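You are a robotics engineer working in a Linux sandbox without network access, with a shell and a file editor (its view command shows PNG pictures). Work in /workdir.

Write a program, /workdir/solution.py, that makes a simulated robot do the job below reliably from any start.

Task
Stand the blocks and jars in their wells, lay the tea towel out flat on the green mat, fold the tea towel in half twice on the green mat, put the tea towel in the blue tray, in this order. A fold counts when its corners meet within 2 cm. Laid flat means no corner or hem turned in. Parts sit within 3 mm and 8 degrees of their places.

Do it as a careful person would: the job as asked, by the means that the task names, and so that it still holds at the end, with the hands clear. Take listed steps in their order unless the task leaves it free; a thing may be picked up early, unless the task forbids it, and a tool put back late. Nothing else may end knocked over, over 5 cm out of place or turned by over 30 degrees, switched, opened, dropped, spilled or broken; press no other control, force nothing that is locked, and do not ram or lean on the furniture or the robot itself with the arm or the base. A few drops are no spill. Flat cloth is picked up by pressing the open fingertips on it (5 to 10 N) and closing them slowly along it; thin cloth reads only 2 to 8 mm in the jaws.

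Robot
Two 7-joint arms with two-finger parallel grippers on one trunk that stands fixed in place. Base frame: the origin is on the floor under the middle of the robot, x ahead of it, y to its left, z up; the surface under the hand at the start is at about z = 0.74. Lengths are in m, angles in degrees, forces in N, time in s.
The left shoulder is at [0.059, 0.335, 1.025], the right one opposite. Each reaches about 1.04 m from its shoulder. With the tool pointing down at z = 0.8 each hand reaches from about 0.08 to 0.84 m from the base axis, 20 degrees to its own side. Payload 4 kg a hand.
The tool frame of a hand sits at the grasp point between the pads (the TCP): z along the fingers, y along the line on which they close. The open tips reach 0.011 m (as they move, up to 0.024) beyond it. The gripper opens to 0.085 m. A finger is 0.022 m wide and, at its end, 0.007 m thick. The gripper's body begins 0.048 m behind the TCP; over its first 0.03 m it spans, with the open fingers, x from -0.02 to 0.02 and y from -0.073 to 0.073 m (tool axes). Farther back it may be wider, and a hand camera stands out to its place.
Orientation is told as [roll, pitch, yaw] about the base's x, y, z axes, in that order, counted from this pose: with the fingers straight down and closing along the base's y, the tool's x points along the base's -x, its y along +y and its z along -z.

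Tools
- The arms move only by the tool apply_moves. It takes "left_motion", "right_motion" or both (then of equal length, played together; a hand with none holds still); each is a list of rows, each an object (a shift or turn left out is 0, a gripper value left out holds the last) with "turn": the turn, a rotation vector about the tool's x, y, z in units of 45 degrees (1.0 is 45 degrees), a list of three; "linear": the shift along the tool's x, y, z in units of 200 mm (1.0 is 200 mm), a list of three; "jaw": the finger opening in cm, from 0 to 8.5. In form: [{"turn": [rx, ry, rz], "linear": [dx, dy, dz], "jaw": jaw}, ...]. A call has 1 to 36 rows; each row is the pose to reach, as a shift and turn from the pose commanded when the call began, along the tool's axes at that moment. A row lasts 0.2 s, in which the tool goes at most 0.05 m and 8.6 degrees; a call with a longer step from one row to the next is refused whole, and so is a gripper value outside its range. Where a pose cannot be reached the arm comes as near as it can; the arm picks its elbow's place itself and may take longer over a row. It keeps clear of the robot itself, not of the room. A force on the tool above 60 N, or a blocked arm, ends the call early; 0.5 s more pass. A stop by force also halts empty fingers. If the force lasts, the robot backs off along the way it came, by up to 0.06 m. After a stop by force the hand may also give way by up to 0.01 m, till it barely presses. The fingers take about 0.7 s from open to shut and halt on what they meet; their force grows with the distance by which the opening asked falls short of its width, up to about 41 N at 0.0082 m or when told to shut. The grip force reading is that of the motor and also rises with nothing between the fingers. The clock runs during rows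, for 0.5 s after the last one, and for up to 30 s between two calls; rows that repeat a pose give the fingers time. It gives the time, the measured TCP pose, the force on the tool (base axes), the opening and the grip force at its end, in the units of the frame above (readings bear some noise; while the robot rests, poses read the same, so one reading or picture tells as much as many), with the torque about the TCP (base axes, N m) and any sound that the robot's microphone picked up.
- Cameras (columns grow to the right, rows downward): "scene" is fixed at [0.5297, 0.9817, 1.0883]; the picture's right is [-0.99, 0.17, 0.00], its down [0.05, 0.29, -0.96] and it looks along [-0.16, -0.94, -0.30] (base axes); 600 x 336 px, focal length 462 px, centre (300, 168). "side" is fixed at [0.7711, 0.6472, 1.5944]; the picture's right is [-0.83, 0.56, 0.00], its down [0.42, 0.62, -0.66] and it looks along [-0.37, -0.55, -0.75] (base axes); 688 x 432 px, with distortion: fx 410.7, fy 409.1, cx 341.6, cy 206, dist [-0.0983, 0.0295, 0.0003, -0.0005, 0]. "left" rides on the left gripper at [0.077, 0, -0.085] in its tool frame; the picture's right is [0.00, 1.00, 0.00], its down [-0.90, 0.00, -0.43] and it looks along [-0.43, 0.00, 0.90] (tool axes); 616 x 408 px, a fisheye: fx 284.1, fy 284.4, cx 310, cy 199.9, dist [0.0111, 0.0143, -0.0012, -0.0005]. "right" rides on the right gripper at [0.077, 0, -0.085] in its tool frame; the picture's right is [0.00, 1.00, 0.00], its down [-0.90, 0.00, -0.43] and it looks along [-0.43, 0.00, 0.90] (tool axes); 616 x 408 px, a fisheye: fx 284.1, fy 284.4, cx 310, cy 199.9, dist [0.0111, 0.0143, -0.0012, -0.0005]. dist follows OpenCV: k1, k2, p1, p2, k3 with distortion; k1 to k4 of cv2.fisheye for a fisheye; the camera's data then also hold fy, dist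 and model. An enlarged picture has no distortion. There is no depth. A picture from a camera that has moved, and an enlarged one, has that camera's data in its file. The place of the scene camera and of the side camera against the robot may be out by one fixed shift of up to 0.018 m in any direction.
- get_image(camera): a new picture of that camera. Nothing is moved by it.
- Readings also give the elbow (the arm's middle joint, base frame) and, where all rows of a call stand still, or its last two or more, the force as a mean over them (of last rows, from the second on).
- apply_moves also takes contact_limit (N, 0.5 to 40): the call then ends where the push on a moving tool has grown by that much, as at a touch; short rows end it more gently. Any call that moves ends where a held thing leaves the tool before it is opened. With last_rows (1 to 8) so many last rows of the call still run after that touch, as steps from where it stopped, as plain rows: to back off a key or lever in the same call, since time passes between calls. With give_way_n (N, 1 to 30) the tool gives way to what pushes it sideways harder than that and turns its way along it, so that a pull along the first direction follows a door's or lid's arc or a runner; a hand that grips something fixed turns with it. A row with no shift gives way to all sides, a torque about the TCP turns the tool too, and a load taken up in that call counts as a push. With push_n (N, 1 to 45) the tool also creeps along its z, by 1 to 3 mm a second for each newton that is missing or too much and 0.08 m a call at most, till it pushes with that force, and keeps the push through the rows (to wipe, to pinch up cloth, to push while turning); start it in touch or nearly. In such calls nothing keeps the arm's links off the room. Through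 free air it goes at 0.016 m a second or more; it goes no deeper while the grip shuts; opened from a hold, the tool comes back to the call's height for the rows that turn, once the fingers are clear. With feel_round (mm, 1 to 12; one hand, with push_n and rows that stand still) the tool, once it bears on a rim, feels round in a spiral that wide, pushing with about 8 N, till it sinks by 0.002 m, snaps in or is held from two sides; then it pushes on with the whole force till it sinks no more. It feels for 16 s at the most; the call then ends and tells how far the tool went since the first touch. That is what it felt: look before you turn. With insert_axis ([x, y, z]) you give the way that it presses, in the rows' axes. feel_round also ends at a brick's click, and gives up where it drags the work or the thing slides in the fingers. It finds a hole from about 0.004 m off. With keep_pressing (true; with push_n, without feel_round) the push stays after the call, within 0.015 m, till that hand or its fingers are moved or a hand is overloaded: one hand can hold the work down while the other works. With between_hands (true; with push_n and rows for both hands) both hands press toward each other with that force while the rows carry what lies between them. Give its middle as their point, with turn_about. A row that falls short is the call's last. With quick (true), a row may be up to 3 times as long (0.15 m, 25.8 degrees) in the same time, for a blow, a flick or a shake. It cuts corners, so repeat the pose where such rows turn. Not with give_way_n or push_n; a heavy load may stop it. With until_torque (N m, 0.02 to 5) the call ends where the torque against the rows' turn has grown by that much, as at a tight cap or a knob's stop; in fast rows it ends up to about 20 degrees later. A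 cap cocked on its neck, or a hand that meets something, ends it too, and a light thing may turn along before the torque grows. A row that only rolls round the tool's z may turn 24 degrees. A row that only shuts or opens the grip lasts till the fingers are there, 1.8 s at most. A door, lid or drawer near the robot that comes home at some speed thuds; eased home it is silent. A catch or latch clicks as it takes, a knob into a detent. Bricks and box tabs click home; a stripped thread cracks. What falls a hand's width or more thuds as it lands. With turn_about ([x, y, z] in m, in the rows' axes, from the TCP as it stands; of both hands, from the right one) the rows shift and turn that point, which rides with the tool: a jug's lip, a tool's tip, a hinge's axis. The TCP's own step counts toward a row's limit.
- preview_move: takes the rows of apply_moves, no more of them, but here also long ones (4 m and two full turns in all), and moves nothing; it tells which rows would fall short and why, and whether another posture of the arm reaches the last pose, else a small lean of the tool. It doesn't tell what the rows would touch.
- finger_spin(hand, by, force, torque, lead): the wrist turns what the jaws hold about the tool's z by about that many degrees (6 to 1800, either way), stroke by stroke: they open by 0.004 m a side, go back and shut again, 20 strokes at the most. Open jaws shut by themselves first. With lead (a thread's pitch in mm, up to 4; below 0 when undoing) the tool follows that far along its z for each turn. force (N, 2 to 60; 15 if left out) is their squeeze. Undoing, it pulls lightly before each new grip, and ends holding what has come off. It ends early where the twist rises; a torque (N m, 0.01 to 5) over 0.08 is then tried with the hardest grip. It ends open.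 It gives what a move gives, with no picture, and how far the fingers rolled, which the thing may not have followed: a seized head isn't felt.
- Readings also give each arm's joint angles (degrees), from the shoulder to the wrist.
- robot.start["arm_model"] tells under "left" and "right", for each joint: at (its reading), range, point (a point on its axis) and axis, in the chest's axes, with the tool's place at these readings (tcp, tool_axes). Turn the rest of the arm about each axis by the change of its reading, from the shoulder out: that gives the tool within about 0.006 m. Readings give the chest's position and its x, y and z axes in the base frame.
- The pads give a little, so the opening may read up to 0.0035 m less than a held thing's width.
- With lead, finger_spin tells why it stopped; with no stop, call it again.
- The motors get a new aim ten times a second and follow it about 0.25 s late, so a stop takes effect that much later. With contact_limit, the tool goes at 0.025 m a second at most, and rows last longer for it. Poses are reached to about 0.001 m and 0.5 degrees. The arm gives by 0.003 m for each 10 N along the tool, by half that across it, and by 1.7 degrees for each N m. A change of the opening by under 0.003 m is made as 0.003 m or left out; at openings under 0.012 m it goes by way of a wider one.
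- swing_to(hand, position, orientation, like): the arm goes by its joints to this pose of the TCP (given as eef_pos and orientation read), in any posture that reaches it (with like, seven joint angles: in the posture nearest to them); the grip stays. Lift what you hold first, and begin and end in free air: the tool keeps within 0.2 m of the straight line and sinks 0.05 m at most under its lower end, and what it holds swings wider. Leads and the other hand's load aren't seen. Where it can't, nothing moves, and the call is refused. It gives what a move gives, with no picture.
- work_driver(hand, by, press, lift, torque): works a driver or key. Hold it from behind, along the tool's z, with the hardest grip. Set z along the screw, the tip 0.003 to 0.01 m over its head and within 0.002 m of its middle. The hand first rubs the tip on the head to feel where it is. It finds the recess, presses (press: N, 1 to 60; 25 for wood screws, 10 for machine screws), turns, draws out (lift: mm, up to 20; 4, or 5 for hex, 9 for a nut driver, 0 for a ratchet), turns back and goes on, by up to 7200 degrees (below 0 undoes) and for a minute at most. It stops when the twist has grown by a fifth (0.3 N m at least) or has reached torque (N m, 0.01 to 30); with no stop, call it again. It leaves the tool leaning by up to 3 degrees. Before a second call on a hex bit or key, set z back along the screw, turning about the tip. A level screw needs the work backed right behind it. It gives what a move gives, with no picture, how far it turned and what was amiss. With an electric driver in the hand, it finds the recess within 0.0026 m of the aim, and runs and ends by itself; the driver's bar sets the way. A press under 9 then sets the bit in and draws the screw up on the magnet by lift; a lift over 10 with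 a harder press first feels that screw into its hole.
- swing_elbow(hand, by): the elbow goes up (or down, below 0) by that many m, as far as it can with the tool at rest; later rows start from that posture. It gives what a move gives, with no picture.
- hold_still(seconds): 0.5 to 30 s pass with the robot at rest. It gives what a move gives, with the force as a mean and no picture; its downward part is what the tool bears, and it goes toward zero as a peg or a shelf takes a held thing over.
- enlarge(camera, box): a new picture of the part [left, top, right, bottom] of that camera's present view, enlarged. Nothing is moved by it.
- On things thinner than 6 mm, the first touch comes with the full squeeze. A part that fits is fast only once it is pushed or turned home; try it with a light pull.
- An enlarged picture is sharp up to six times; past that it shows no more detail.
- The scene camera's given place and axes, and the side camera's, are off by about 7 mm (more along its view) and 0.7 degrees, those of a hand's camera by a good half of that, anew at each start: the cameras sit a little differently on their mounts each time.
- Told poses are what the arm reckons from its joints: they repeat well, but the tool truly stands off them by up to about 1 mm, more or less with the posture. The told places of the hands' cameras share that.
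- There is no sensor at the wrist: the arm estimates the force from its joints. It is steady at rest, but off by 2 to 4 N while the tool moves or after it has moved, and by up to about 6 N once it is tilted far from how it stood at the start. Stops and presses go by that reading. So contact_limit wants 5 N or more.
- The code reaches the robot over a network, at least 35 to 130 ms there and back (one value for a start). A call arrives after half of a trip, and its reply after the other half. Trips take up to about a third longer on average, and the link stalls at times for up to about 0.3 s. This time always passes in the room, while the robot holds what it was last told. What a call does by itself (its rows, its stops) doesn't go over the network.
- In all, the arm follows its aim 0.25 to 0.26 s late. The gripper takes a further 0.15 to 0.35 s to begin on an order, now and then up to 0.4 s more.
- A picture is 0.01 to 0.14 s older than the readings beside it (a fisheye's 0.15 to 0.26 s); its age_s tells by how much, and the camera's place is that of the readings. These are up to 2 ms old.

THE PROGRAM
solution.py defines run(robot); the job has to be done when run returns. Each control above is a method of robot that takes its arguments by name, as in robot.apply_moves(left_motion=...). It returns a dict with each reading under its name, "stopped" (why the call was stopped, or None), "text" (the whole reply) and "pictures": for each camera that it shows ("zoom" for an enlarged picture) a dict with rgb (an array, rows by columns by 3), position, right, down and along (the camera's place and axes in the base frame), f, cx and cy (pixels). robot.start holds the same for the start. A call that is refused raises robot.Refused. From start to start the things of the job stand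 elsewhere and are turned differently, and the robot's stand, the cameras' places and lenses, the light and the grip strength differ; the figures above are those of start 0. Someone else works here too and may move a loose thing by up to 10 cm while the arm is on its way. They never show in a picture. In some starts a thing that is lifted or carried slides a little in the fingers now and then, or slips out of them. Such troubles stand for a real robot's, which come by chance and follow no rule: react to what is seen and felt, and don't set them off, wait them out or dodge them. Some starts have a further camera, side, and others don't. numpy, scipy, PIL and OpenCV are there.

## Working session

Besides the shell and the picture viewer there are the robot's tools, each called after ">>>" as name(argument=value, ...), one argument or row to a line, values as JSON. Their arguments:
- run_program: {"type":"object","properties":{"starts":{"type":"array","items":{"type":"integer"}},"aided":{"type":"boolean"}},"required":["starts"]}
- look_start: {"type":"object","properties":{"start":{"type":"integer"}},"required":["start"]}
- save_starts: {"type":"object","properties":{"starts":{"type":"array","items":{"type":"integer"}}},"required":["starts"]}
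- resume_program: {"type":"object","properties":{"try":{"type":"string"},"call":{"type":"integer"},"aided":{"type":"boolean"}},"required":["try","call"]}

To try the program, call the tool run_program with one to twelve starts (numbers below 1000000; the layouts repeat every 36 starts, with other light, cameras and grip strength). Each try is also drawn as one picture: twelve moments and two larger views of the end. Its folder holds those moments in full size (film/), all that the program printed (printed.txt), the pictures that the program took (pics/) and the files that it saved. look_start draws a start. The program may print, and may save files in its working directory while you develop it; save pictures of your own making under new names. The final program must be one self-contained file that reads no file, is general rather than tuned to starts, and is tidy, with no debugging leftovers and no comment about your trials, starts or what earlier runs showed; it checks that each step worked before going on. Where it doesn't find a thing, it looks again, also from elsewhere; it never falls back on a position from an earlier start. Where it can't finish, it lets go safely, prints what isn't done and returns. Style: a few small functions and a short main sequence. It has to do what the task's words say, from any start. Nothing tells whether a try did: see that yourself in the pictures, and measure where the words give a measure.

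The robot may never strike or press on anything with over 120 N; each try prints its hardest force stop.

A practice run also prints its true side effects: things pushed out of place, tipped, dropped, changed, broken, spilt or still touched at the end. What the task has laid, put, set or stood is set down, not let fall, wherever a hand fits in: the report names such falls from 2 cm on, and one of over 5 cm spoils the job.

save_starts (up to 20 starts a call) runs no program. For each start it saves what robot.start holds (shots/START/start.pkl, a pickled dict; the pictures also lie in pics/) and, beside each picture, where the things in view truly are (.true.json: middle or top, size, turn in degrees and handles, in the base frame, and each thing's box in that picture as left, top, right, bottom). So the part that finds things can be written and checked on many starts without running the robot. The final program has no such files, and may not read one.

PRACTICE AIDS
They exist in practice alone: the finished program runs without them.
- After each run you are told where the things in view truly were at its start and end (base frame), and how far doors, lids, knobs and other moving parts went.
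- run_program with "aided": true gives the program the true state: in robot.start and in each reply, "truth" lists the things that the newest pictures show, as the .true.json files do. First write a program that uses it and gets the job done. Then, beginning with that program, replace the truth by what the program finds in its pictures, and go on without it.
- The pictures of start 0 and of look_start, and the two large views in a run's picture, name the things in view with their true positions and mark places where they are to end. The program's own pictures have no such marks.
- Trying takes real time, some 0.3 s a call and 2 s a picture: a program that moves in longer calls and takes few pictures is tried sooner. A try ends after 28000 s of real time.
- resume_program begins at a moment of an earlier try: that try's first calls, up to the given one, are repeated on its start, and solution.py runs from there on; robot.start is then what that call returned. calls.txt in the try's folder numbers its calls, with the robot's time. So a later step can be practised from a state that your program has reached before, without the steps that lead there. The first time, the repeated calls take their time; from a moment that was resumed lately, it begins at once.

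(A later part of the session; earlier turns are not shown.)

```bash
cd /workdir; cat src/parts.py
```

```text
# ---------------------------------------------------------------- handling the parts

HAND = "left"
CARRY_Z = 0.865
PITCHES = [0] + [way * pitch for pitch in (10, 20, 30, 45, 55, 65, 90, 110) for way in (1, -1)]
PAD_SPOTS = ((0, 0.012), (0, 0.008), (0.004, 0.007), (-0.004, 0.007), (0.0055, 0.0055), (-0.0055, 0.0055))
BOX_BLEND = np.array([np.kron(np.kron([1 - a, a], [1 - b, b]), [1 - c, c]) for a, b, c in product(np.linspace(0, 1, 6), repeat=3)])
FIRM, SLIPPED = (0.001, 0.001, 0.0001, 0.002, 0.003, 0.05), (0.003, 0.001, 0.003, 0.01, 0.12, 0.1)
SLIDES = ((0, FIRM), (0, SLIPPED), (0.006, SLIPPED), (0.013, SLIPPED))
SEARCH_SPOTS = ((-0.16, 0), (-0.16, 0), (-0.17, -0.13), (-0.17, 0.13), (0, 0), (-0.02, -0.17), (-0.02, 0.17), (0.15, 0))


@dataclass
class Grip:
    """The tool's axes and point in the frame of the part that it holds."""
    kind: Kind
    axes: np.ndarray
    point: np.ndarray

    @staticmethod
    def between(pose, part):
        return Grip(part.kind, part.axes.T @ pose.axes, part.local(pose.pos))

    @property
    def opening(self):
        return self.kind.handle_width + 0.016

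    def pose_on(self, part):
        pose = pose_from(part.point(self.point), part.axes @ self.axes, 0.0)
        return replace(pose, yaw=easy_yaw(HAND, pose.pos, pose.yaw, 360))

    def part_in(self, pose):
        axes = pose.axes @ self.axes.T
        return Thing(self.kind.model, axes, pose.pos - axes @ self.point, self.kind)

    def strain(self, part, obstacles):
        """How awkward this grip on the part is for the arm and how tight for the hand; infinite if it is no good."""
        pose = self.pose_on(part)
        margin = min(arm_margin(HAND, pose), arm_margin(HAND, replace(pose, pos=at(pose.pos, CARRY_Z))))
        wrist = abs(posture(HAND, pose)[1][6]) + np.linalg.norm(pose.lean)
        if margin < 0 or wrist > 150:
            return np.inf
        hand = (BOX_BLEND @ hand_boxes(pose, self.opening)).reshape(-1, 3)
        room = min(thing.gap_to(hand).min() for thing in [part, *obstacles])
        return np.inf if room < 0.0025 else 3000 * max(0.006 - room, 0) + max(10 - margin, 0) + 0.05 * wrist


def grips_on(part, pitches):
    """Ways to hold a part by its head or its lid, each with how far it is from the best hold."""
    kind = part.kind
    for spin, pitch, (aside, depth) in product(heading(part.axes[2]) + np.arange(0, 360, 15), pitches, PAD_SPOTS):
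        axes = about_z(spin) @ FINGERS_DOWN @ turn(np.radians([0, pitch, 0]))
        point = kind.handle_height * UP - axes @ [aside, 0, tip_reach(kind.handle_width) - depth]
        yield abs(pitch) + 3000 * (abs(aside) + 0.012 - depth), Grip(kind, axes, point)


def best_move(part, goals, most_pitch, obstacles):
    """The easiest grip that takes the part to one of the goals, and that goal; None if there is none."""
    best, least = None, np.inf
    for cost, grip in sorted(grips_on(part, [pitch for pitch in PITCHES if abs(pitch) <= most_pitch]), key=lambda pair: pair[0]):
        if cost < least:
            cost += grip.strain(part, obstacles)
        for goal in goals:
            if cost < least and cost + grip.strain(goal, obstacles) < least:
                best, least = (grip, goal), cost + grip.strain(goal, obstacles)
    return best


def raised(thing, height):
    return replace(thing, place=thing.place + height * UP)


class PartsWork:
    def __init__(self, arms, eye, mat):
        self.arms, self.eye, self.mat = arms, eye, mat
        self.holder = self.find_holder(mat)
        self.filled, self.loose, self.grip = [], [], None

    @property
    def empty(self):
        return [(kind, well) for kind, well in WELLS if well not in [well for _, well in self.filled]]

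    @property
    def seated(self):
        return [self.seat(kind, well) for kind, well in self.filled]

    def seat(self, kind, well, spin=0.0):
        return Thing(kind.model, self.holder.axes @ about_z(spin), self.holder.point(at(well, -WELL_DEPTH)), kind)

    def views(self, target, distance, half_angle, yaws=(-90, -180, -270)):
        """Views of a point from several sides, beginning with the side that the hand is nearest to."""
        yaws = yaws[::-1] if self.arms.yaw[HAND] < np.mean(yaws) else yaws
        return [self.eye.look(target, yaw, distance, half_angle, 21) for yaw in yaws]

    def find_holder(self, mat):
        for ahead, left in ((0.05, 0.38), (-0.1, 0.38), (0.15, 0.45)):
            spot = at(mat.place(ahead, left), HOLDER_TOP)
            holder = holder_in(self.eye.look(spot, -180, 0.3, 32, 18), spot)
            if holder:
                return holder.fitted(self.views(holder.place, 0.24, 27), SLIDING)
        raise Trouble("the holder was not found")

    def survey(self, spot):
        target = self.holder.point(at(spot, 0))
        views = self.views(target, 0.29, 33, (0, -90, -180, -270))
        self.loose = parts_in(views, self.holder, target, (0.28, 0.34), [kind for kind, _ in self.empty], self.seated)
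        dbg_parts(self, 'survey', self.loose, views)

    def inspect(self, place):
        """The part near a place, from close by."""
        for _ in range(2):
            views = self.views(place, 0.245, 16)
            parts = parts_in(views, self.holder, place, (0.09, 0.09), [kind for kind, _ in self.empty], self.seated)
            part = min(parts, key=lambda part: np.linalg.norm(part.middle - place), default=None)
            if part is None or np.linalg.norm(part.middle - place) < 0.02:
                break
            place = part.middle
        if part is None or part.score(views) < 0.28:
            dbg_parts(self, 'none', parts, views)
            raise Trouble("a part is not where it was seen")
        part = part.fitted(views, LOOSE, reaches=(0.001, 0.001))
        dbg_parts(self, 'loose', [part], views)
        if part.tilt < 4:
            part = replace(part, axes=about_z(heading(part.axes[:, 0])))
        gap = gaps_below(part.point(part.model.points), self.holder)
        return raised(part, -np.clip(gap, -0.003, 0.003)).fitted(views, SLIDING, reaches=(0.002, 0.001))

    def spare_spot(self):
        """A free place on the board or the mat, at a distance at which the hand can lean well."""
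        spots = [self.holder.point([x, y, BOARD_TOP - HOLDER_TOP]) for x in (-0.15, -0.2) for y in (0, 0.04, -0.04)]
        spots = [spot for spot in spots if all(np.linalg.norm(part.middle - spot) > 0.065 for part in self.loose)]
        return min([*spots, at(self.mat.place(0.15, 0.225), TABLE_Z)],
                   key=lambda spot: abs(np.linalg.norm((spot - SHOULDER[HAND])[:2]) - 0.55))

    def plan(self, part, is_on_its_lid):
        """A grip and a goal: the well if that can be done in one go, or else a handier pose on a spare spot."""
        def laid(axes):
            goal = Thing(kind.model, axes, spot, kind)
            return raised(goal, spot[2] - goal.point(kind.model.points)[:, 2].min())

        def options():
            if is_on_its_lid:
                yield [laid(leaning(90 * direction(way)) @ about_z(spin)) for way, spin in product(range(0, 360, 45), repeat=2)], 65
            else:
                yield from ((seats, 30), (standing, 65))
                turned = (laid(about_z(way - heading(part.axes[:, 2])) @ part.axes) for way in (90, -90, 135, -135, 45, -45, 180))
                yield from (([goal], 110) for goal in turned if best_move(goal, standing, 65, obstacles))

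        kind, spot, obstacles = part.kind, self.spare_spot(), [self.holder, *self.loose, *self.seated]
        well = next(well for other, well in self.empty if other is kind)
        seats = [self.seat(kind, well, spin) for spin in np.arange(0, 360, kind.period)]
        standing = [laid(about_z(spin)) for spin in range(0, 360, 30)]
        for goals, most_pitch in options():
            move = best_move(part, goals, most_pitch, obstacles)
            if move:
                log('PLAN', kind.name, most_pitch, *[(round(p.yaw), p.lean.round().tolist()) for p in (move[0].pose_on(part), move[0].pose_on(move[1]))])
                return *move, well if goals is seats else None
        raise Trouble(f"no way was found to move the {kind.name}")

    @property
    def held(self):
        return self.grip.part_in(self.arms.pose(HAND))

    def pick(self, part):
        pose = replace(self.grip.pose_on(part), jaw=self.grip.opening)
        self.arms.travel(HAND, pose.moved(-0.035 * pose.axes[:, 2]))
        view = self.eye.picture(part.middle, 18)
        part = part.fitted([view], (0.001, 0.001, 0.0002, 0.002, 0.002, 0.03), reaches=(0.002, 0.001))
        dbg_parts(self, 'hover', [part], [view])
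        if part.score([view]) < 0.25:
            raise Trouble(f"the {part.kind.name} has moved")
        pose = self.grip.pose_on(part)
        self.arms.go({HAND: pose.moved(-0.025 * pose.axes[:, 2])})
        self.arms.go({HAND: pose}, step=0.005, contact_limit=8)
        self.arms.set_jaws({HAND: 0.0})
        if abs(self.arms.width(HAND) - part.kind.handle_width) > 0.003:
            raise Trouble(f"the {part.kind.name} is not in the fingers")
        self.grip = Grip.between(self.arms.pose(HAND), part)

    def carry(self, goal):
        """Takes the held part up, across and down to a pose."""
        here, there = self.arms.pose(HAND), self.grip.pose_on(goal)
        across = [here.toward(there, share) for share in np.linspace(0, 1, 5)]
        self.arms.go({HAND: [reachable(HAND, replace(pose, pos=at(pose.pos, CARRY_Z))) for pose in across] + [there]}, step=0.025)

    def regard(self):
        """Sees how the part now sits in the fingers, in which it may have slid; gives the view."""
        tool, held = self.arms.pose(HAND), self.held
        view = self.eye.picture(held.place, 24)
        seen = [raised(held, -sag).searched([view], leeway, tool.axes).fitted([view], leeway, tool.axes, (0.001, 0.0006))
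                for sag, leeway in SLIDES]
        log('slides', *[part.score([view]) for part in seen])
        best = max(seen, key=lambda part: part.score([view]) + 0.04 * (part is seen[0]))
        dbg_parts(self, 'held', [best], [view], held)
        if best.score([view]) < 0.2:
            raise Trouble(f"the {held.kind.name} is out of place in the fingers")
        self.grip = Grip.between(tool, best)
        return view

    def refit_holder(self, view):
        for part in [self.held, *self.seated]:
            view.hide(part.point(part.model.points * 1.1))
        was = self.holder
        self.holder = replace(self.holder, model=holder_model(self.empty)).fitted([view], SLIDING, reaches=(0.002, 0.001, 0.0006))
        log('holder', (self.holder.place - was.place) * 1000, heading(self.holder.axes[:, 0]), self.holder.score([view]))

    def lower(self, goal, height):
        """Lowers the held part from that height till it bears on something."""
        self.arms.go({HAND: self.grip.pose_on(raised(goal, height + 0.008))})
        if not self.arms.move({HAND: self.grip.pose_on(raised(goal, height))}, step=0.004, contact_limit=7):
            self.arms.move({HAND: self.grip.pose_on(raised(goal, -0.005))}, step=0.0015, contact_limit=6)
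        log('lowered', (self.held.place - goal.place) * 1000, self.arms.force(HAND))

    def insert(self, goal, well):
        kind, spin = goal.kind, heading((self.holder.axes.T @ goal.axes)[:, 0])
        self.carry(raised(goal, WELL_DEPTH + 0.018))
        for _ in range(3):
            self.refit_holder(self.regard())
            goal = self.seat(kind, well, spin)
            self.lower(goal, WELL_DEPTH + 0.003)
            if 0.004 < self.held.place[2] - goal.place[2] < WELL_DEPTH + 0.004:
                here = self.arms.pose(HAND)
                self.arms.play({HAND: [here] * 2}, push_n=8, feel_round=3, insert_axis=(here.axes.T @ -UP).tolist())
            log('felt', (self.held.place - goal.place) * 1000)
            if self.held.place[2] - goal.place[2] < 0.004:
                return self.filled.append((kind, well))
            self.arms.go({HAND: self.grip.pose_on(raised(goal, WELL_DEPTH + 0.018))}, step=0.01)
        raise Trouble(f"the {kind.name} does not go into its well")

    def set_down(self, goal):
        self.carry(raised(goal, 0.02))
        self.regard()
        self.lower(goal, 0.008)

    def let_go(self):
        self.arms.move({HAND: self.arms.pose(HAND).moved(0.001 * UP)})
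        self.arms.set_jaws({HAND: self.grip.opening})
        here = self.arms.pose(HAND)
        self.arms.go({HAND: here.moved(-0.03 * here.axes[:, 2])}, step=0.015)

    def put_back(self, part):
        """After a mishap, sets what is still in the fingers down where it came from."""
        if self.arms.width(HAND) > 0.005 and self.arms.reading[HAND + "_grip_force"] > 10:
            self.carry(raised(part, 0.02))
            self.lower(part, 0.012)
        self.let_go()

    def put_away(self, place):
        """Takes the part near a place to its well, by way of the board if it has to be turned first."""
        for _ in range(4):
            part = self.inspect(place)
            is_on_its_lid = part.kind.is_jar and part.tilt > 150
            part = end_for_end(part) if is_on_its_lid else part
            self.grip, goal, well = self.plan(part, is_on_its_lid)
            try:
                self.pick(part)
                self.insert(goal, well) if well else self.set_down(goal)
            except Trouble:
                self.put_back(part)
                raise
            self.let_go()
            if well:
                return
            place = goal.middle

    def check_wells(self):
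        """Keeps as filled the wells in which their parts are seen to sit."""
        views = self.views(self.holder.place, 0.25, 24)
        self.holder = replace(self.holder, model=holder_model([])).fitted(views, SLIDING)
        for kind, well in list(self.filled):
            seat = replace(self.seat(kind, well), model=kind.model.above(WELL_DEPTH + 0.002))
            seen = seat.fitted(views, LOOSE)
            seen = lid_end_up(seen, views) if kind.is_jar else seen
            log('WELL', kind.name, (seen.place - seat.place) * 1000, seen.tilt, seen.score(views))
            if seen.score(views) < 0.2 or np.linalg.norm(seen.place - seat.place) > 0.004 or seen.tilt > 8:
                self.filled.remove((kind, well))
        dbg_parts(self, 'wells', self.seated, views)

    def fill_wells(self):
        spots = list(SEARCH_SPOTS) * 2
        while spots:
            self.survey(spots.pop(0))
            self.loose.sort(key=lambda part: (part.tilt > 45, -part.place[0]))
            while self.loose:
                try:
                    self.put_away(self.loose.pop(0).middle)
                except Trouble as trouble:
                    print(f"Trying again: {trouble}.")
                    log('TROUBLE', trouble)
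            if not self.empty:
                self.check_wells()
            if not self.empty:
                return
        raise Trouble("not in a well: " + ", ".join(kind.name for kind, _ in self.empty))
```

```bash
cd /workdir; sed -n 1,330p src/towel.py
```

```text
# ---------------------------------------------------------------- seeing the towel

TOWEL_LONG, TOWEL_SHORT = 0.456, 0.316
ONCE_FOLDED, TWICE_FOLDED = (TOWEL_LONG / 2, TOWEL_SHORT), (TOWEL_LONG / 2, TOWEL_SHORT / 2)
STRIPE_INSET = 0.019
TRAY_SIZE, TRAY_TOP = np.array([0.215, 0.28]), 0.77
PRINT_PITCH, PRINT_MARGIN = np.array([0.0845, 0.088]), np.array([0.059, 0.07])


@dataclass
class Tip:
    """A point of the towel's outline. At a true corner `hem` runs along the striped hem and `side` down the other."""
    place: np.ndarray
    hem: np.ndarray
    side: np.ndarray
    likeness: float

    @property
    def is_corner(self):
        return self.likeness > 0.75


@dataclass
class Hem:
    """A long hem of the spread towel: its left and right ends, and by how much cloth is missing at its worst spot."""
    ends: tuple
    fault: float

    @property
    def middle(self):
        return (self.ends[0].place + self.ends[1].place) / 2

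    @property
    def length(self):
        return np.linalg.norm(self.ends[0].place - self.ends[1].place)

    @property
    def outward(self):
        return -unit(self.ends[0].side + self.ends[1].side)


def cloth_colours(rgb, view):
    """Which of a view's colours are the towel's orange, and which its pale ground; glare on the table is paler too."""
    red, blue = tints(rgb)
    glare = rgb[..., 1] > 250 * view.gain[1]
    return (red > 0.75) & (blue < -0.1), (red > 0.22) & (blue > 0.06 * glare) & (rgb[..., 1] > 10)


class Towel:
    """The towel as seen from above."""

    def __init__(self, view, mat, spot, z=TABLE_Z + 0.002):
        self.top = top = TopView(view, spot + 0.06 * mat.ahead, (0.68, 0.80), z)
        rgb, local = cv2.GaussianBlur(top.rgb, (0, 0), 0.8), mat.local(top.xy)
        on_table = top.clear & (local[..., 0] > -MAT_SIZE[0] / 2 - 0.02) & (local[..., 1] < MAT_SIZE[1] / 2 + 0.008)
        self.orange, pale = (colour & on_table for colour in cloth_colours(rgb, view))
        self.mask = ndimage.binary_fill_holes(largest(opened(~opened(~(pale | self.orange), 5), 5)))
        self.area = self.mask.sum() * 1e-6
        if self.area < 0.006:
            raise Trouble("the towel is not in view")
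        self.orange &= self.mask
        self.dark = self.mask & (rgb[..., 1] < 0.5 * np.median(rgb[self.mask, 1]))
        self.rim = top.place(outline(self.mask))
        self.middle = top.xy[self.mask].mean(0)
        self.is_cut_off = ndimage.binary_dilation(self.mask, iterations=6)[~top.clear].any()
        self.motifs = self.find_motifs()
        self.tips = list(self.find_tips(22, 125))
        self.tips += [tip for tip in self.find_tips(50, 120)
                      if all(np.linalg.norm(tip.place - other.place) > 0.035 for other in self.tips)]
        self.corners = [tip for tip in self.tips if tip.is_corner]

    def find_tips(self, arm, widest):
        """The points at which the outline, taken `arm` millimetres to either side, makes an angle under `widest`."""
        run = np.concatenate([[0], np.cumsum(np.linalg.norm(np.diff(self.rim, axis=0), axis=1))])
        rim = np.column_stack([np.interp(np.arange(0, run[-1], 0.001), run, self.rim[:, k]) for k in (0, 1)])
        rim = ndimage.gaussian_filter1d(rim, 1.0, axis=0, mode="wrap")
        on, back = (np.roll(rim, -steps, axis=0) - rim for steps in (arm, -arm))
        angle = np.degrees(np.arctan2(on[:, 1] * back[:, 0] - on[:, 0] * back[:, 1], (on * back).sum(1))) % 360
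        for i in np.flatnonzero((angle == ndimage.minimum_filter1d(angle, 35, mode="wrap")) & (angle < widest)):
            sides = [unit(rim[(i + (arm + 8) * way) % len(rim)] - rim[(i + (arm - 16) * way) % len(rim)]) for way in (1, -1)]
            options = [Tip(rim[i], hem, side, self.corner_likeness(rim[i], hem, side))
                       for hem, side in (sides, sides[::-1])]
            yield max(options, key=lambda tip: tip.likeness)

    def corner_likeness(self, place, hem, side):
        """Near 1 for a right angle with the stripe along `hem`; more if the print is in its place, less if too near."""
        def orange(along, inward):
            return self.top.read(self.orange, place + along[:, None, None] * hem + inward[:, None] * side)
        along = np.linspace(0.005, 0.035, 11)
        stripe = orange(along, STRIPE_INSET + np.linspace(-0.004, 0.004, 9)).max(1).mean()
        stray = orange(along, np.array([0.006, 0.033])).mean()
        pumpkin = orange(np.linspace(0.05, 0.075, 6), np.linspace(0.06, 0.085, 6)).mean()
        too_near = orange(np.linspace(0.004, 0.026, 6), np.linspace(0.055, 0.085, 6)).mean()
        return stripe - stray - 2 * max(abs(hem @ side) - 0.25, 0) + 0.3 * min(pumpkin, 0.5) - min(3 * too_near, 0.5)

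    def find_motifs(self):
        """The middles of the printed pumpkins and bats."""
        labels, _ = ndimage.label(ndimage.binary_fill_holes(self.orange | self.dark))
        spots = [self.top.xy[box][labels[box] == i + 1] for i, box in enumerate(ndimage.find_objects(labels))]
        return np.array([spot.mean(0) for spot in spots if len(spot) > 120 and np.ptp(spot, axis=0).max() < 0.05
                         and np.linalg.eigvalsh(np.cov(spot.T))[0] > 0.0026 ** 2]).reshape(-1, 2)

    def frame(self):
        """The middle of the smallest rectangle round the towel and the direction of its side nearest to y."""
        middle, _, angle = cv2.minAreaRect(np.float32(self.rim * 1000))
        return np.array(middle) / 1000, direction(wrap(angle, 90) + 90)

    def edge(self, start, way):
        """Where the cloth ends, going from a point on it."""
        line = start + np.arange(0, 0.5, 0.0005)[:, None] * way
        return line[np.argmax(self.top.read(self.mask, line) < 0.5)]

    def stripe_along(self, corner, end):
        """The share of the way from a corner to the other end of its hem on which the stripe shows."""
        inward = left_of(unit(end - corner.place))
        inward *= np.sign(inward @ corner.side)
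        band = np.linspace(corner.place, end, 40)[:, None] + np.linspace(-0.02, 0.05, 36)[:, None] * inward
        return self.top.read(self.orange, band).max(1).mean()

    def long_hem(self, tips):
        """The two ends of a striped hem that lies on top, one of them a true corner; None if there is none."""
        found = []
        for corner, tip in product(tips, repeat=2):
            length, way = np.linalg.norm(tip.place - corner.place), unit(tip.place - corner.place)
            if corner.is_corner and 0.34 < length < TOWEL_LONG + 0.03 and way @ corner.hem > 0.88:
                inward = left_of(way) * np.sign(left_of(way) @ corner.side)
                if not (tip.is_corner and tip.hem @ way < -0.8 and tip.side @ inward > 0):
                    tip = Tip(tip.place, -way, inward, 0.0)
                stripe = self.stripe_along(corner, tip.place)
                if stripe > 0.75 and (tip.is_corner or length > 0.38):
                    found.append((stripe + 0.5 * tip.is_corner + 3 * min(length, 0.45), corner, tip))
        return max(found, key=lambda entry: entry[0])[1:] if found else None

    def ear(self, held, outward):
        """On the towel laid double along its diagonal, the corner whose long hem runs on top to the held one."""
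        tips = [tip for tip in self.tips if 0.3 < np.linalg.norm(held - tip.place) < 0.48 and (tip.place - held) @ outward > 0.06
                and tip.likeness > 0.5 and tip.hem @ unit(held - tip.place) > 0.8
                and self.stripe_along(tip, tip.place + 0.75 * (held - tip.place)) > 0.7]
        return max(tips, key=lambda tip: tip.likeness, default=None)

    def is_folded_to(self, size):
        """Whether the outline is a full rectangle of about that size, so that no layer sticks out or is turned in."""
        box = cv2.minAreaRect(np.float32(self.rim * 1000))
        excess = np.sort(box[1]) / 1000 - np.sort(size)
        gaps = [np.linalg.norm(self.rim - corner, axis=1).min() for corner in cv2.boxPoints(box) / 1000]
        log('shape', excess * 1000, np.array(gaps).round(3) * 1000, self.area / np.prod(size))
        return (excess < VAR["ex"]).all() and (excess > -0.02).all() and max(gaps) < 0.025

    def spread_hems(self):
        """The near and the far hem, judged by where the print says they should be; none unless all the print shows."""
        if len(self.motifs) != 15:
            return []
        lengthwise = self.frame()[1]
        columns = self.motifs[np.argsort(self.motifs @ lengthwise)].reshape(5, 3, 2)
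        seen = np.concatenate([column[np.argsort(-column @ left_of(lengthwise))] for column in columns])
        own = np.array(list(product(range(-2, 3), range(-1, 2)))) * PRINT_PITCH
        steps = [np.linalg.norm(np.diff(seen.reshape(5, 3, 2), axis=k), axis=2) - PRINT_PITCH[k] for k in (0, 1)]
        in_order = max(np.abs(step).max() for step in steps) < 0.02
        return [self.hem_by_print(own, seen, row) for row in (-1, 1)] if in_order else []

    def hem_by_print(self, own, seen, row):
        def edge_point(spot):
            """Where a spot of the towel's edge should lie, going by the motifs near it, and the towel's axes there."""
            weights = np.exp(-np.linalg.norm(own - spot, axis=1, keepdims=True) / 0.06)
            fit = np.linalg.lstsq(weights * np.insert(own - spot, 2, 1, axis=1), weights * seen)[0]
            nearest = np.argmin(np.linalg.norm(own - spot, axis=1))
            axes = np.array([unit(fit[0]), unit(fit[1])])
            return seen[nearest] + (spot - own[nearest]) @ axes, axes

        def missing(point):
            return np.linalg.norm(self.rim - point, axis=1).min() * (self.top.read(self.mask, point[None])[0] < 0.5)

        half = np.array([TOWEL_LONG, row * TOWEL_SHORT]) / 2
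        spots = [half * (share, 1) for share in np.linspace(-1, 1, 11)] + [half * (end, share) for end in (1, -1) for share in (0, 0.5)]
        ends = []
        for end in (1, -1):
            corner, axes = edge_point(half * (end, 1))
            inward = -end * axes[0], -row * axes[1]
            ends.append(Tip(self.rim[np.argmin(np.linalg.norm(self.rim - corner + 0.02 * sum(inward), axis=1))], *inward, 1.0))
        return Hem(tuple(ends), max(missing(edge_point(spot)[0]) for spot in spots))


def tray_in(views, spot):
    """The tray, if the views show its far rim from end to end."""
    points = []
    for view in views:
        top = TopView(view, spot, (0.7, 0.7), TRAY_TOP)
        red, blue = tints(cv2.GaussianBlur(top.rgb, (0, 0), 1.0))
        points += list(top.xy[largest(opened((blue > 0.27) & (red < 0.25) & (top.rgb[..., 2] > 50), 5))])
    if len(points) < 3000:
        return None
    square = Frame(np.zeros(2), wrap(cv2.minAreaRect(np.float32(points) * 1000)[2], 90))
    ahead, left = square.local(np.array(points)).T
    tray = Frame(square.place(ahead.max() - TRAY_SIZE[0] / 2, (left.min() + left.max()) / 2), square.turn)
    log('TRAY', tray.middle, tray.turn, np.ptp(ahead), np.ptp(left))
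    return tray if abs(np.ptp(left) - TRAY_SIZE[1]) < 0.02 else None


# ---------------------------------------------------------------- handling the towel

TOUCH_Z = 0.762
PINCH = 0.048
EDGE_INSET = 0.016


@dataclass
class Pinch:
    """Fingers set down `width` apart about `middle`; while they close along `way` the hand shifts and tilts."""
    middle: np.ndarray
    way: np.ndarray
    yaw: float = -180.0
    shift: np.ndarray = field(default_factory=lambda: np.zeros(2))
    width: float = PINCH
    hem: np.ndarray = None
    lean: np.ndarray = field(default_factory=lambda: np.zeros(2))
    tilt: float = 0.0


def edge_pinch(edge, inward, yaw):
    """One finger pins the layers while the other, set on the mat beside their edge, pushes them all up against it."""
    return Pinch(edge + (PINCH / 2 - 0.005) * inward, inward, yaw, inward * PINCH / 2, lean=3.5 * inward, tilt=VAR['tilt'])


def corner_pinch(tip):
    """One finger pins the hem while the other sweeps the corner up against it."""
    middle = tip.place + (PINCH / 2 + 0.006) * tip.hem + 0.011 * tip.side
    return Pinch(middle, tip.hem, shift=tip.hem * PINCH / 2, hem=tip.hem)


def tip_pinch(place, inward):
    return Pinch(place + (PINCH / 2 + 0.006) * inward, inward, hem=inward)


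class TowelWork:
    def __init__(self, arms, eyes, mat):
        self.arms, self.eyes, self.mat = arms, eyes, mat
        self.tray = self.find_tray()
        self.bed = Frame(mat.place(0, np.clip(self.tray_edge + 0.015 + TOWEL_LONG / 2, 0, 0.036)), mat.turn)
        self.square = {}

    @property
    def tray_edge(self):
        """How far to the left of the mat's middle the tray reaches."""
        return max(self.mat.local(self.tray.place(end * TRAY_SIZE[0] / 2, TRAY_SIZE[1] / 2))[1] for end in (1, -1))

    def find_tray(self):
        park(self.arms, "left")
        for ahead, left in ((-0.06, -0.40), (-0.06, -0.52), (-0.06, -0.28), (0.08, -0.40), (-0.18, -0.40)):
            spot = self.mat.place(ahead, left)
            tray = tray_in([self.eyes["right"].look(at(spot, TRAY_TOP), -180, 0.38, 40)], spot)
            if tray:
                return tray
        raise Trouble("the blue tray was not found")

    def gap_to_tray(self, place):
        return (np.abs(self.tray.local(place)) - TRAY_SIZE / 2).max()

    def look(self, hand, spot, z=TABLE_Z + 0.002):
        towel = Towel(self.eyes[hand].look(at(spot, TABLE_Z), self.mat.turn - 180, 0.40, 38, 11), self.mat, spot, z)
        dbg_towel(self, towel)
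        return towel

    def survey(self):
        """Sees the whole towel, wherever on the table it lies."""
        for spot in (self.mat.middle, self.tray.middle, self.mat.place(0.25), self.mat.place(0, 0.15)):
            hand = "right" if spot is self.tray.middle else "left"
            park(self.arms, OTHER[hand])
            try:
                towel = self.look(hand, spot)
                return self.look(hand, towel.middle) if towel.is_cut_off else towel
            except Trouble:
                continue
        raise Trouble("the towel was not found")

    def touch_down(self, pinches):
        """Sets the fingertips on the cloth, clear of the tray's rim."""
        poses = {}
        for hand, pinch in pinches.items():
            yaw = easy_yaw(hand, pinch.middle, heading(pinch.way) + 90, near=pinch.yaw)
            if pinch.hem is not None:
                self.square[hand] = yaw - wrap(heading(pinch.hem) - heading(-SIDE[hand] * self.mat.left))
            gap = min(self.gap_to_tray(pinch.middle + end * (pinch.width / 2 + 0.008) * pinch.way) for end in (1, -1))
            middle = pinch.middle + self.tray.left * max(0.012 - gap, 0) * (self.gap_to_tray(pinch.middle) > 0)
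            pose = Pose(at(middle, TABLE_Z + tip_reach(pinch.width) + 0.0005), yaw, pinch.lean, pinch.width)
            pose = reachable(hand, pose, left_of(pinch.way))
            rise = 0.0001 * np.linalg.norm(pose.lean) + 0.0005 * abs(pose.lean @ pinch.way)
            poses[hand] = pose.moved(at(-0.02 * pose.axes[:2, 2], rise))
        for hand in sorted(poses, key=lambda hand: hand != "left"):
            self.arms.travel(hand, reachable(hand, poses[hand].moved(0.06 * UP)))
        self.arms.go({hand: pose.moved(0.01 * UP) for hand, pose in poses.items()})
        self.arms.move(poses, step=0.005)

    def work_fingers(self, pinches, shares, push):
        """Closes or spreads the fingertips along the cloth; a share is the opening as a part of the pinch's width."""
        def row(pose, pinch, share):
            done = shares[0] - share
            return pose.moved(at(pinch.shift * done, 0), jaw=pinch.width * share, lean=pose.lean + pinch.way * pinch.tilt * done)

        return self.arms.play({hand: [row(self.arms.pose(hand), pinch, share) for share in shares]
                               for hand, pinch in pinches.items()}, push_n=push)

    def pinch(self, pinches, steps=3):
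        self.touch_down(pinches)
        share = 1.0
        for _ in range(3):
            if not self.work_fingers(pinches, (share, *np.linspace(share, 0, steps + 1), 0), 7):
                break
            share = min(max(self.arms.width(hand) / pinch.width for hand, pinch in pinches.items()), 1.0)
        if max(self.arms.width(hand) for hand in pinches) > 0.01:
            self.arms.rest()
        self.check_hold(pinches)

    def check_hold(self, hands):
        for hand in hands:
            if self.arms.width(hand) < 0.0009:
                raise Trouble(f"the {hand} hand has no cloth")

    def rise(self, height, hands=HANDS):
        self.arms.go({hand: reachable(hand, self.arms.pose(hand).moved(height * UP)) for hand in hands}, step=0.03)

    def release(self, hands=HANDS):
        self.arms.set_jaws({hand: 0.035 for hand in hands})
        self.rise(0.06, hands)

    def carry(self, middles, line, span=None, step=0.03, lean=np.zeros(2)):
        """Takes both hands through the middle points, on `line` (from right to left); `span` also squares them up."""
        poses = {hand: self.arms.pose(hand) for hand in HANDS}
        between = poses["left"].pos - poses["right"].pos
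```

```bash
cd /workdir; sed -n 330,650p src/towel.py
```

```text
        between = poses["left"].pos - poses["right"].pos
        half = at(line, 0) * (span or min(np.linalg.norm(between), 0.42)) / 2
        yaws = self.square if span else {hand: pose.yaw + wrap(heading(line) - heading(between))
                                         for hand, pose in poses.items()}
        self.arms.go({hand: [reachable(hand, Pose(middle + SIDE[hand] * half, yaws[hand], lean)) for middle in middles]
                      for hand in HANDS}, step=step)
        self.check_hold(HANDS)

    def stretch(self, line, most):
        """Moves the hands apart till the cloth between them is just taut."""
        def apart(by):
            return {hand: self.arms.pose(hand).moved(at(line, 0) * SIDE[hand] * by / 2) for hand in HANDS}

        self.arms.move(apart(most), step=0.004, contact_limit=5)
        log('taut', float(np.linalg.norm(self.arms.pose('left').pos-self.arms.pose('right').pos)))
        self.arms.move(apart(-0.01))

    def drape(self, end, way, line, hang, travel, span=None, lean=np.zeros(2)):
        """Lets what hangs from both hands trail onto the table, the hands going along `way` to `end`."""
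        start, top = end - way * travel, TABLE_Z + hang + 0.025
        here = (self.arms.pose("left").pos + self.arms.pose("right").pos) / 2
        self.carry(np.linspace(at((here[:2] + 2 * start) / 3, top + 0.02), at(start, top), 3), line, span, lean=lean)
        if span:
            self.stretch(line, 0.48 - span)
        else:
            self.arms.rest()
        slope = np.linspace(at(start + way * 0.03, top - 0.03), at(end - way * 0.03, TOUCH_Z + 0.028), 6)
        self.carry([*slope, at(end, TOUCH_Z + 0.009)], line, step=0.02, lean=lean)

    def hand_for(self, tip):
        """The hand that can hold a tip with its hem running toward the other hand."""
        return "left" if tip.hem @ self.mat.left < 0 else "right"

    def trail(self, hand, hang):
        """Hangs the towel from one hand, at most `hang` long, and trails it onto the mat toward that hand's side."""
        ahead = np.clip(0.47 - self.mat.middle[0], -0.07, 0.05)

        def stations(*places):
            return {hand: [reachable(hand, Pose(at(self.bed.place(ahead, SIDE[hand] * left), TABLE_Z + hang + rise), self.square[hand]))
                           for left, rise in places]}

        self.rise(0.1, [hand])
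        self.arms.go(stations((-0.12, -0.2), (-0.12, -0.08), (-0.12, 0.04)), step=0.035)
        self.arms.rest(1.0)
        self.arms.go(stations((-0.07, -0.01), (0.06, -0.11), (0.20, -0.21)), step=0.022)
        self.check_hold([hand])

    def take_tail(self, hand):
        """Takes the end of the towel that trails from the other hand."""
        towel = self.look(hand, self.mat.place(self.mat.local(self.arms.pose(OTHER[hand]).pos[:2])[0], SIDE[hand] * 0.08))
        tail = towel.rim[np.argmax(SIDE[hand] * towel.rim @ self.mat.left)]
        if SIDE[hand] * self.bed.local(tail)[1] < -0.08:
            raise Trouble("the towel does not hang out")
        tips = [tip for tip in towel.corners if np.linalg.norm(tip.place - tail) < 0.03]
        if tips and -SIDE[hand] * tips[0].hem @ self.mat.left > 0.3:
            self.pinch({hand: corner_pinch(tips[0])})
        else:
            nearby = towel.mask & (np.linalg.norm(towel.top.xy - tail, axis=2) < 0.06)
            self.pinch({hand: tip_pinch(tail, unit(towel.top.xy[nearby].mean(0) - tail))})
        self.rise(0.12, [hand])

    def pull_out(self, towel, tips):
        """Draws the towel out between a tip and the end that hangs lowest from it, and lays it down so.

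        From a corner that is the diagonal, and if the corner's long hem comes to lie on top, that is taken next."""
        def body_side(tip):
            return np.sign(left_of(tip.hem) @ tip.side) * SIDE[self.hand_for(tip)]

        def merit(tip):
            return 9 + tip.likeness + 0.1 * body_side(tip) if tip.is_corner else (
                np.linalg.norm(tip.place - towel.middle) + 0.05 * tip.likeness)

        tip = max(tips, key=merit, default=Tip(towel.middle, self.mat.left, self.mat.left, 0.0))
        if tip.is_corner:
            hand, pinch, side = self.hand_for(tip), corner_pinch(tip), body_side(tip)
        else:
            pinch, side = tip_pinch(tip.place, unit(tip.hem + tip.side)), -1
            hand = "left" if self.bed.local(tip.place)[1] > 0 else "right"
        way = side * self.mat.ahead
        park(self.arms, OTHER[hand])
        self.pinch({hand: pinch})
        self.trail(hand, 0.51 if tip.is_corner else 0.45)
        self.take_tail(OTHER[hand])
        end = self.bed.place(max(0.2, 0.7 - self.mat.middle[0]) if side > 0 else -0.14)
        self.drape(end, way, self.mat.left, 0.25, 0.36, 0.36 if tip.is_corner else 0.28)
        self.release([OTHER[hand]])
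        spot = end - 0.16 * way - SIDE[hand] * 0.05 * self.mat.left
        ear = self.look(OTHER[hand], spot).ear(self.arms.pose(hand).pos[:2], -way) if tip.is_corner else None
        if ear:
            self.pinch({OTHER[hand]: corner_pinch(ear)})
            self.lay_out(-way)
        else:
            self.release([hand])

    def lay_out(self, way):
        """Lays the towel on the mat by the long hem that the hands hold, that hem leading along `way`."""
        self.rise(0.08)
        away = way @ self.mat.ahead > 0
        end = self.bed.middle + way * (TOWEL_SHORT / 2 + (0.012 if away else -0.008))
        room = end[0] - 0.21 if away else 0.86 - end[0]
        end = end + way * max(0.41 - room, 0)
        self.drape(end, way, self.mat.left, 0.335, np.clip(room, 0.41, 0.46), 0.29)
        wipe = [(0, 0), (0, 0), (0.5, 0), (1, 0), *((1, shift) for shift in np.linspace(0, 0.03, 6))]
        self.arms.play({hand: [self.arms.pose(hand).moved(at(SIDE[hand] * self.mat.left * shift, 0), jaw=PINCH * share)
                               for share, shift in wipe] for hand in HANDS}, push_n=4)
        self.rise(0.06)

    def lay_by_hem(self, ends):
        ends = dict(zip(HANDS, sorted(ends, key=lambda tip: -tip.place @ self.mat.left)))
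        between = ends["left"].place - ends["right"].place
        self.pinch({hand: corner_pinch(tip) for hand, tip in ends.items()})
        self.lay_out(self.mat.ahead * np.sign(left_of(between) @ (ends["left"].side + ends["right"].side)))

    def shifts_for(self, hem):
        """How both ends of a hem have to go, sideways and outward, to lie taut in their places on the mat."""
        way = self.mat.ahead * np.sign(hem.outward @ self.mat.ahead)
        goal = self.bed.middle + way * max(TOWEL_SHORT / 2 - 0.003, *((tip.place - self.bed.middle) @ way + 0.003 for tip in hem.ends))
        return [goal + SIDE[hand] * self.mat.left * (TOWEL_LONG / 2 + 0.003) - tip.place for hand, tip in zip(HANDS, hem.ends)]

    def slide(self, hem):
        """Presses on both ends of a hem and draws it taut and to its place; the rest of the towel follows."""
        self.touch_down({hand: Pinch(tip.place + 0.034 * tip.hem + 0.014 * tip.side, tip.hem, width=0.04)
                         for hand, tip in zip(HANDS, hem.ends)})
        shifts = self.shifts_for(hem)
        rows = min(2 + int(max(map(np.linalg.norm, shifts)) / 0.006), 30)
        self.arms.play({hand: [self.arms.pose(hand).moved(at(shift * share, 0)) for share in (0, 0, *np.linspace(0, 1, rows))]
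                        for hand, shift in zip(HANDS, shifts)}, push_n=5)
        self.rise(0.06)

    def is_on_bed(self, hem):
        return hem.length > TOWEL_LONG - 0.01 and all(
            (np.abs(self.mat.local(tip.place)) < MAT_SIZE / 2 - 0.002).all() and abs(self.bed.local(tip.place)[1]) < TOWEL_LONG / 2 + 0.014
            for tip in hem.ends)

    def flatten_step(self, towel, history):
        """Does what the towel needs next to lie flat on the mat, and names that; None if it lies so."""
        def count(step, since):
            return list(takewhile(lambda done: done not in since, reversed(history))).count(step)

        hems, slides = sorted(towel.spread_hems(), key=lambda hem: hem.fault), count("slide", since=("lay", "pull"))
        fault = hems[1].fault if hems else np.inf
        if fault < (0.009 if slides < 3 else 0.012) and all(map(self.is_on_bed, hems)):
            return None
        if slides < (5 if fault < 0.012 else 3 if fault < 0.017 else 2 if fault < 0.03 else 0):
            self.slide(max(hems, key=lambda hem: hem.fault + max(map(np.linalg.norm, self.shifts_for(hem)))))
            return "slide"
        tips = [tip for tip in towel.tips if self.gap_to_tray(tip.place) > -0.005 and self.mat.local(tip.place)[0] > -0.202]
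        ends = hems[0].ends if hems and hems[0].fault < 0.02 else towel.long_hem(tips)
        if ends and towel.area > 0.06 and count("lay", since=("pull",)) < 3 and history[-2:] != ["mishap"] * 2:
            self.lay_by_hem(ends)
            return "lay"
        self.pull_out(towel, tips)
        return "pull"

    def flatten(self):
        history = []
        while len(history) < VAR['steps']:
            towel = self.survey()
            try:
                history.append(self.flatten_step(towel, history))
            except Trouble as trouble:
                print(f"Trying again: {trouble}.")
                log('TROUBLE', trouble)
                history.append("mishap")
                self.put_down()
            log('==', history[-1])
            if history[-1] is None:
                return towel
        raise Trouble("the towel does not lie flat")

    def put_down(self):
        """After a mishap, lowers onto the mat whatever cloth the hands still hold, and lets go."""
        poses = {hand: self.arms.pose(hand) for hand in HANDS if 0.0009 < self.arms.width(hand) < 0.015}
        for hand in HANDS:
            if hand not in poses:
                self.arms.set_jaws({hand: 0.035})
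                park(self.arms, hand)
        middle = np.mean([pose.pos for pose in poses.values()] or [np.zeros(3)], axis=0)
        if middle[2] > TOUCH_Z + 0.03:
            path = at(self.bed.place(-0.04), max(middle[2], 0.95)), at(self.bed.place(0.08), TOUCH_Z + 0.015)
            self.arms.move({hand: [reachable(hand, Pose(point + at(pose.pos - middle, 0), pose.yaw)) for point in path]
                            for hand, pose in poses.items()}, step=0.025)
        if poses:
            self.release(poses)

    def check_fold(self, size):
        towel = self.survey()
        if not towel.is_folded_to(size):
            raise Trouble("the corners of a fold do not meet")
        return towel

    def fold_across(self, towel):
        """Pinches both long hems at their middles, lifts the towel so that it hangs double and lays it down."""
        middle, lengthwise = towel.frame()
        column = towel.motifs[np.argsort(np.abs((towel.motifs - middle) @ lengthwise))[:3]]
        near, centre, far = column[np.argsort(column @ self.mat.ahead)]
        way, across, pinches = -self.mat.left, unit(far - near), {}
        # On a far mat both hands lean alike, which keeps the near one clear of the far one's arm.
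        lean = across * np.degrees(np.arcsin(max(middle[0] - 0.46, 0) / HAND_LENGTH))
        for hand, motif in (("left", far), ("right", near)):
            outward = unit(motif - centre)
            pinches[hand] = Pinch(towel.edge(motif, outward) - 0.015 * outward - VAR['bias'] * way, left_of(across), lean=lean)
        self.pinch(pinches)
        self.rise(0.25)
        crease = max(-TOWEL_LONG / 4 - self.mat.middle[1], 0.02 - MAT_SIZE[1] / 2, self.tray_edge + 0.045)
        self.drape(self.mat.place(np.clip(0.5 - self.mat.middle[0], -0.015, 0), crease), way, self.mat.ahead, 0.215, 0.30, lean=lean)
        self.release()
        return self.check_fold(ONCE_FOLDED)

    def is_left_behind(self, hand, outward):
        """Whether cloth still lies on the mat beside the fingers that have just lifted an edge."""
        below = self.arms.pose(hand).pos[:2]
        spots = [at(below + out * outward + SIDE[hand] * aside * self.mat.left, TABLE_Z)
                 for out, aside in product(np.linspace(0.016, 0.034, 7), np.linspace(-0.026, 0.004, 11))]
        view = self.eyes[hand].picture(spots[0], 20)
        pixels = view.project(np.array(spots))
        colours = sample(cv2.GaussianBlur(view.rgb, (0, 0), 1.5), pixels[sample(view.clear, pixels) > 0.5])
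        dbg_spots(self, view, pixels)
        log('behind', hand, len(colours), np.any(cloth_colours(colours, view), axis=0).sum(), self.arms.width(hand))
        return np.any(cloth_colours(colours, view), axis=0).sum() > 0.3 * max(len(colours), 10)

    def let_fall_open(self, outward):
        """Lets go of an edge just over its place, so that the gathered cloth springs flat."""
        self.arms.play({hand: [self.arms.pose(hand).moved(at(outward * shift, 0), jaw=0.06) for shift in (0, 0.01, 0.01)]
                        for hand in HANDS})
        self.rise(0.06)

    def lift_edge(self, towel, size, side):
        """Lifts all layers of the folded towel at both ends of its far edge (side 1) or its near one (side -1)."""
        for _ in range(3):
            middle, line = towel.frame()
            outward, pinches = -side * left_of(line), {}
            for hand, yaw in (("left", -90), ("right", -270)):
                end = towel.edge(towel.edge(middle, outward) - 0.03 * outward, SIDE[hand] * line)
                pinches[hand] = edge_pinch(towel.edge(end - EDGE_INSET * SIDE[hand] * line, outward), -outward, yaw)
            self.pinch(pinches, 13)
            self.rise(0.05)
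            if not any([self.is_left_behind(hand, outward) for hand in HANDS]):
                return dbg_now(self, 'lift')
            dbg_now(self, 'missed')
            self.arms.go({hand: self.arms.pose(hand).moved(at(0.022 * outward, -0.028)) for hand in HANDS}, step=0.012)
            self.let_fall_open(outward)
            towel = self.check_fold(size)
        raise Trouble("the layers of the towel could not be picked up together")

    def fold_again(self, towel):
        """Hangs the towel from its far edge, trails the lower half onto the mat and lays the upper half back over it."""
        def station(ahead, height):
            return at(hem + ahead * self.mat.ahead, TOUCH_Z + height)

        hem = self.mat.place(np.clip(0.58 - self.mat.middle[0], 0.01, 0.15), self.mat.local(towel.middle)[1])
        self.lift_edge(towel, ONCE_FOLDED, 1)
        self.carry(np.linspace(station(0.02, 0.15), station(0.14, 0.31), 4), self.mat.left)
        self.arms.rest(1.0)
        dbg_now(self, 'hang')
        # The hem meets the mat on a shallow slope, so that neither layer buckles forward and turns under.
        trail = [*np.linspace(station(0.09, 0.295), station(-0.04, 0.24), 4), station(-0.15, 0.16), station(-0.25, 0.07)]
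        arc = [station(0.1 * sine - 0.17, 0.1 * cosine + 0.01) for cosine, sine in direction(np.arange(0, 46, 15)).T]
        self.carry([*trail, *arc], self.mat.left, step=0.02)
        dbg_now(self, 'mid')
        spot = hem + TOWEL_LONG / 4 * self.mat.left
        below = Towel(self.eyes["left"].picture(at(spot, TABLE_Z), 30), self.mat, spot)
        dbg_towel(self, below)
        rim = below.rim[np.linalg.norm(below.rim - spot, axis=1) < 0.06]
        if not len(rim):
            raise Trouble("the lower corners of the fold are not in their place")
        corner = rim[np.argmax(rim @ (self.mat.ahead + self.mat.left))]
        half = (self.arms.pose("left").pos - self.arms.pose("right").pos)[:2] / 2
        hem = corner - EDGE_INSET * self.mat.left - half
        log('corner', corner)
        self.carry([station(-0.04, 0.055), station(-0.02, 0.024)], self.mat.left, step=0.012)
        self.let_fall_open(self.mat.ahead)
        return self.check_fold(TWICE_FOLDED)

    def into_tray(self, towel):
        """Carries the folded towel hanging from its crease and lays it in the tray, its open edge first."""
        def over(ahead, height):
            return at(self.tray.place(ahead), TOUCH_Z + 0.012 + height)

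        self.lift_edge(towel, TWICE_FOLDED, -1)
        self.rise(0.12)
        self.carry([over(0.086, 0.18)], self.tray.left)
        views = [self.eyes[hand].picture(at(self.tray.place(0.05, SIDE[hand] * 0.1), TRAY_TOP), 38) for hand in HANDS]
        seen = tray_in(views, self.tray.middle)
        if seen and np.linalg.norm(seen.middle - self.tray.middle) > 0.012:
            self.tray = seen
            self.carry([over(0.086, 0.18)], self.tray.left)
        self.carry([over(0.086, 0.135), *np.linspace(over(0.02, 0.105), over(-0.055, 0), 4)], self.tray.left, step=0.015)
        log('laid', *[self.arms.pose(hand).lean for hand in HANDS])
        dbg_now(self, 'tdown')
        self.release()
        park(self.arms, "left")
        towel = self.look("right", self.tray.middle, TABLE_Z + 0.012)
        if max(map(self.gap_to_tray, towel.rim)) > 0 or not towel.is_folded_to(TWICE_FOLDED):
            raise Trouble("the towel does not lie folded in the tray")

    def finish(self):
        """Flattens, folds and puts away the towel, and begins again from flat if a later step goes wrong."""
        for attempts_left in range(VAR['tries'])[::-1]:
            try:
                towel = self.flatten()
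                log('== FLAT')
                towel = self.fold_across(towel)
                log('== FOLD1')
                towel = self.fold_again(towel)
                log('== FOLD2')
                self.tray = self.find_tray()
                return self.into_tray(towel)
            except Trouble as trouble:
                log('TROUBLE', trouble)
                self.put_down()
                if not attempts_left:
                    raise
                print(f"Trying again: {trouble}.")
```

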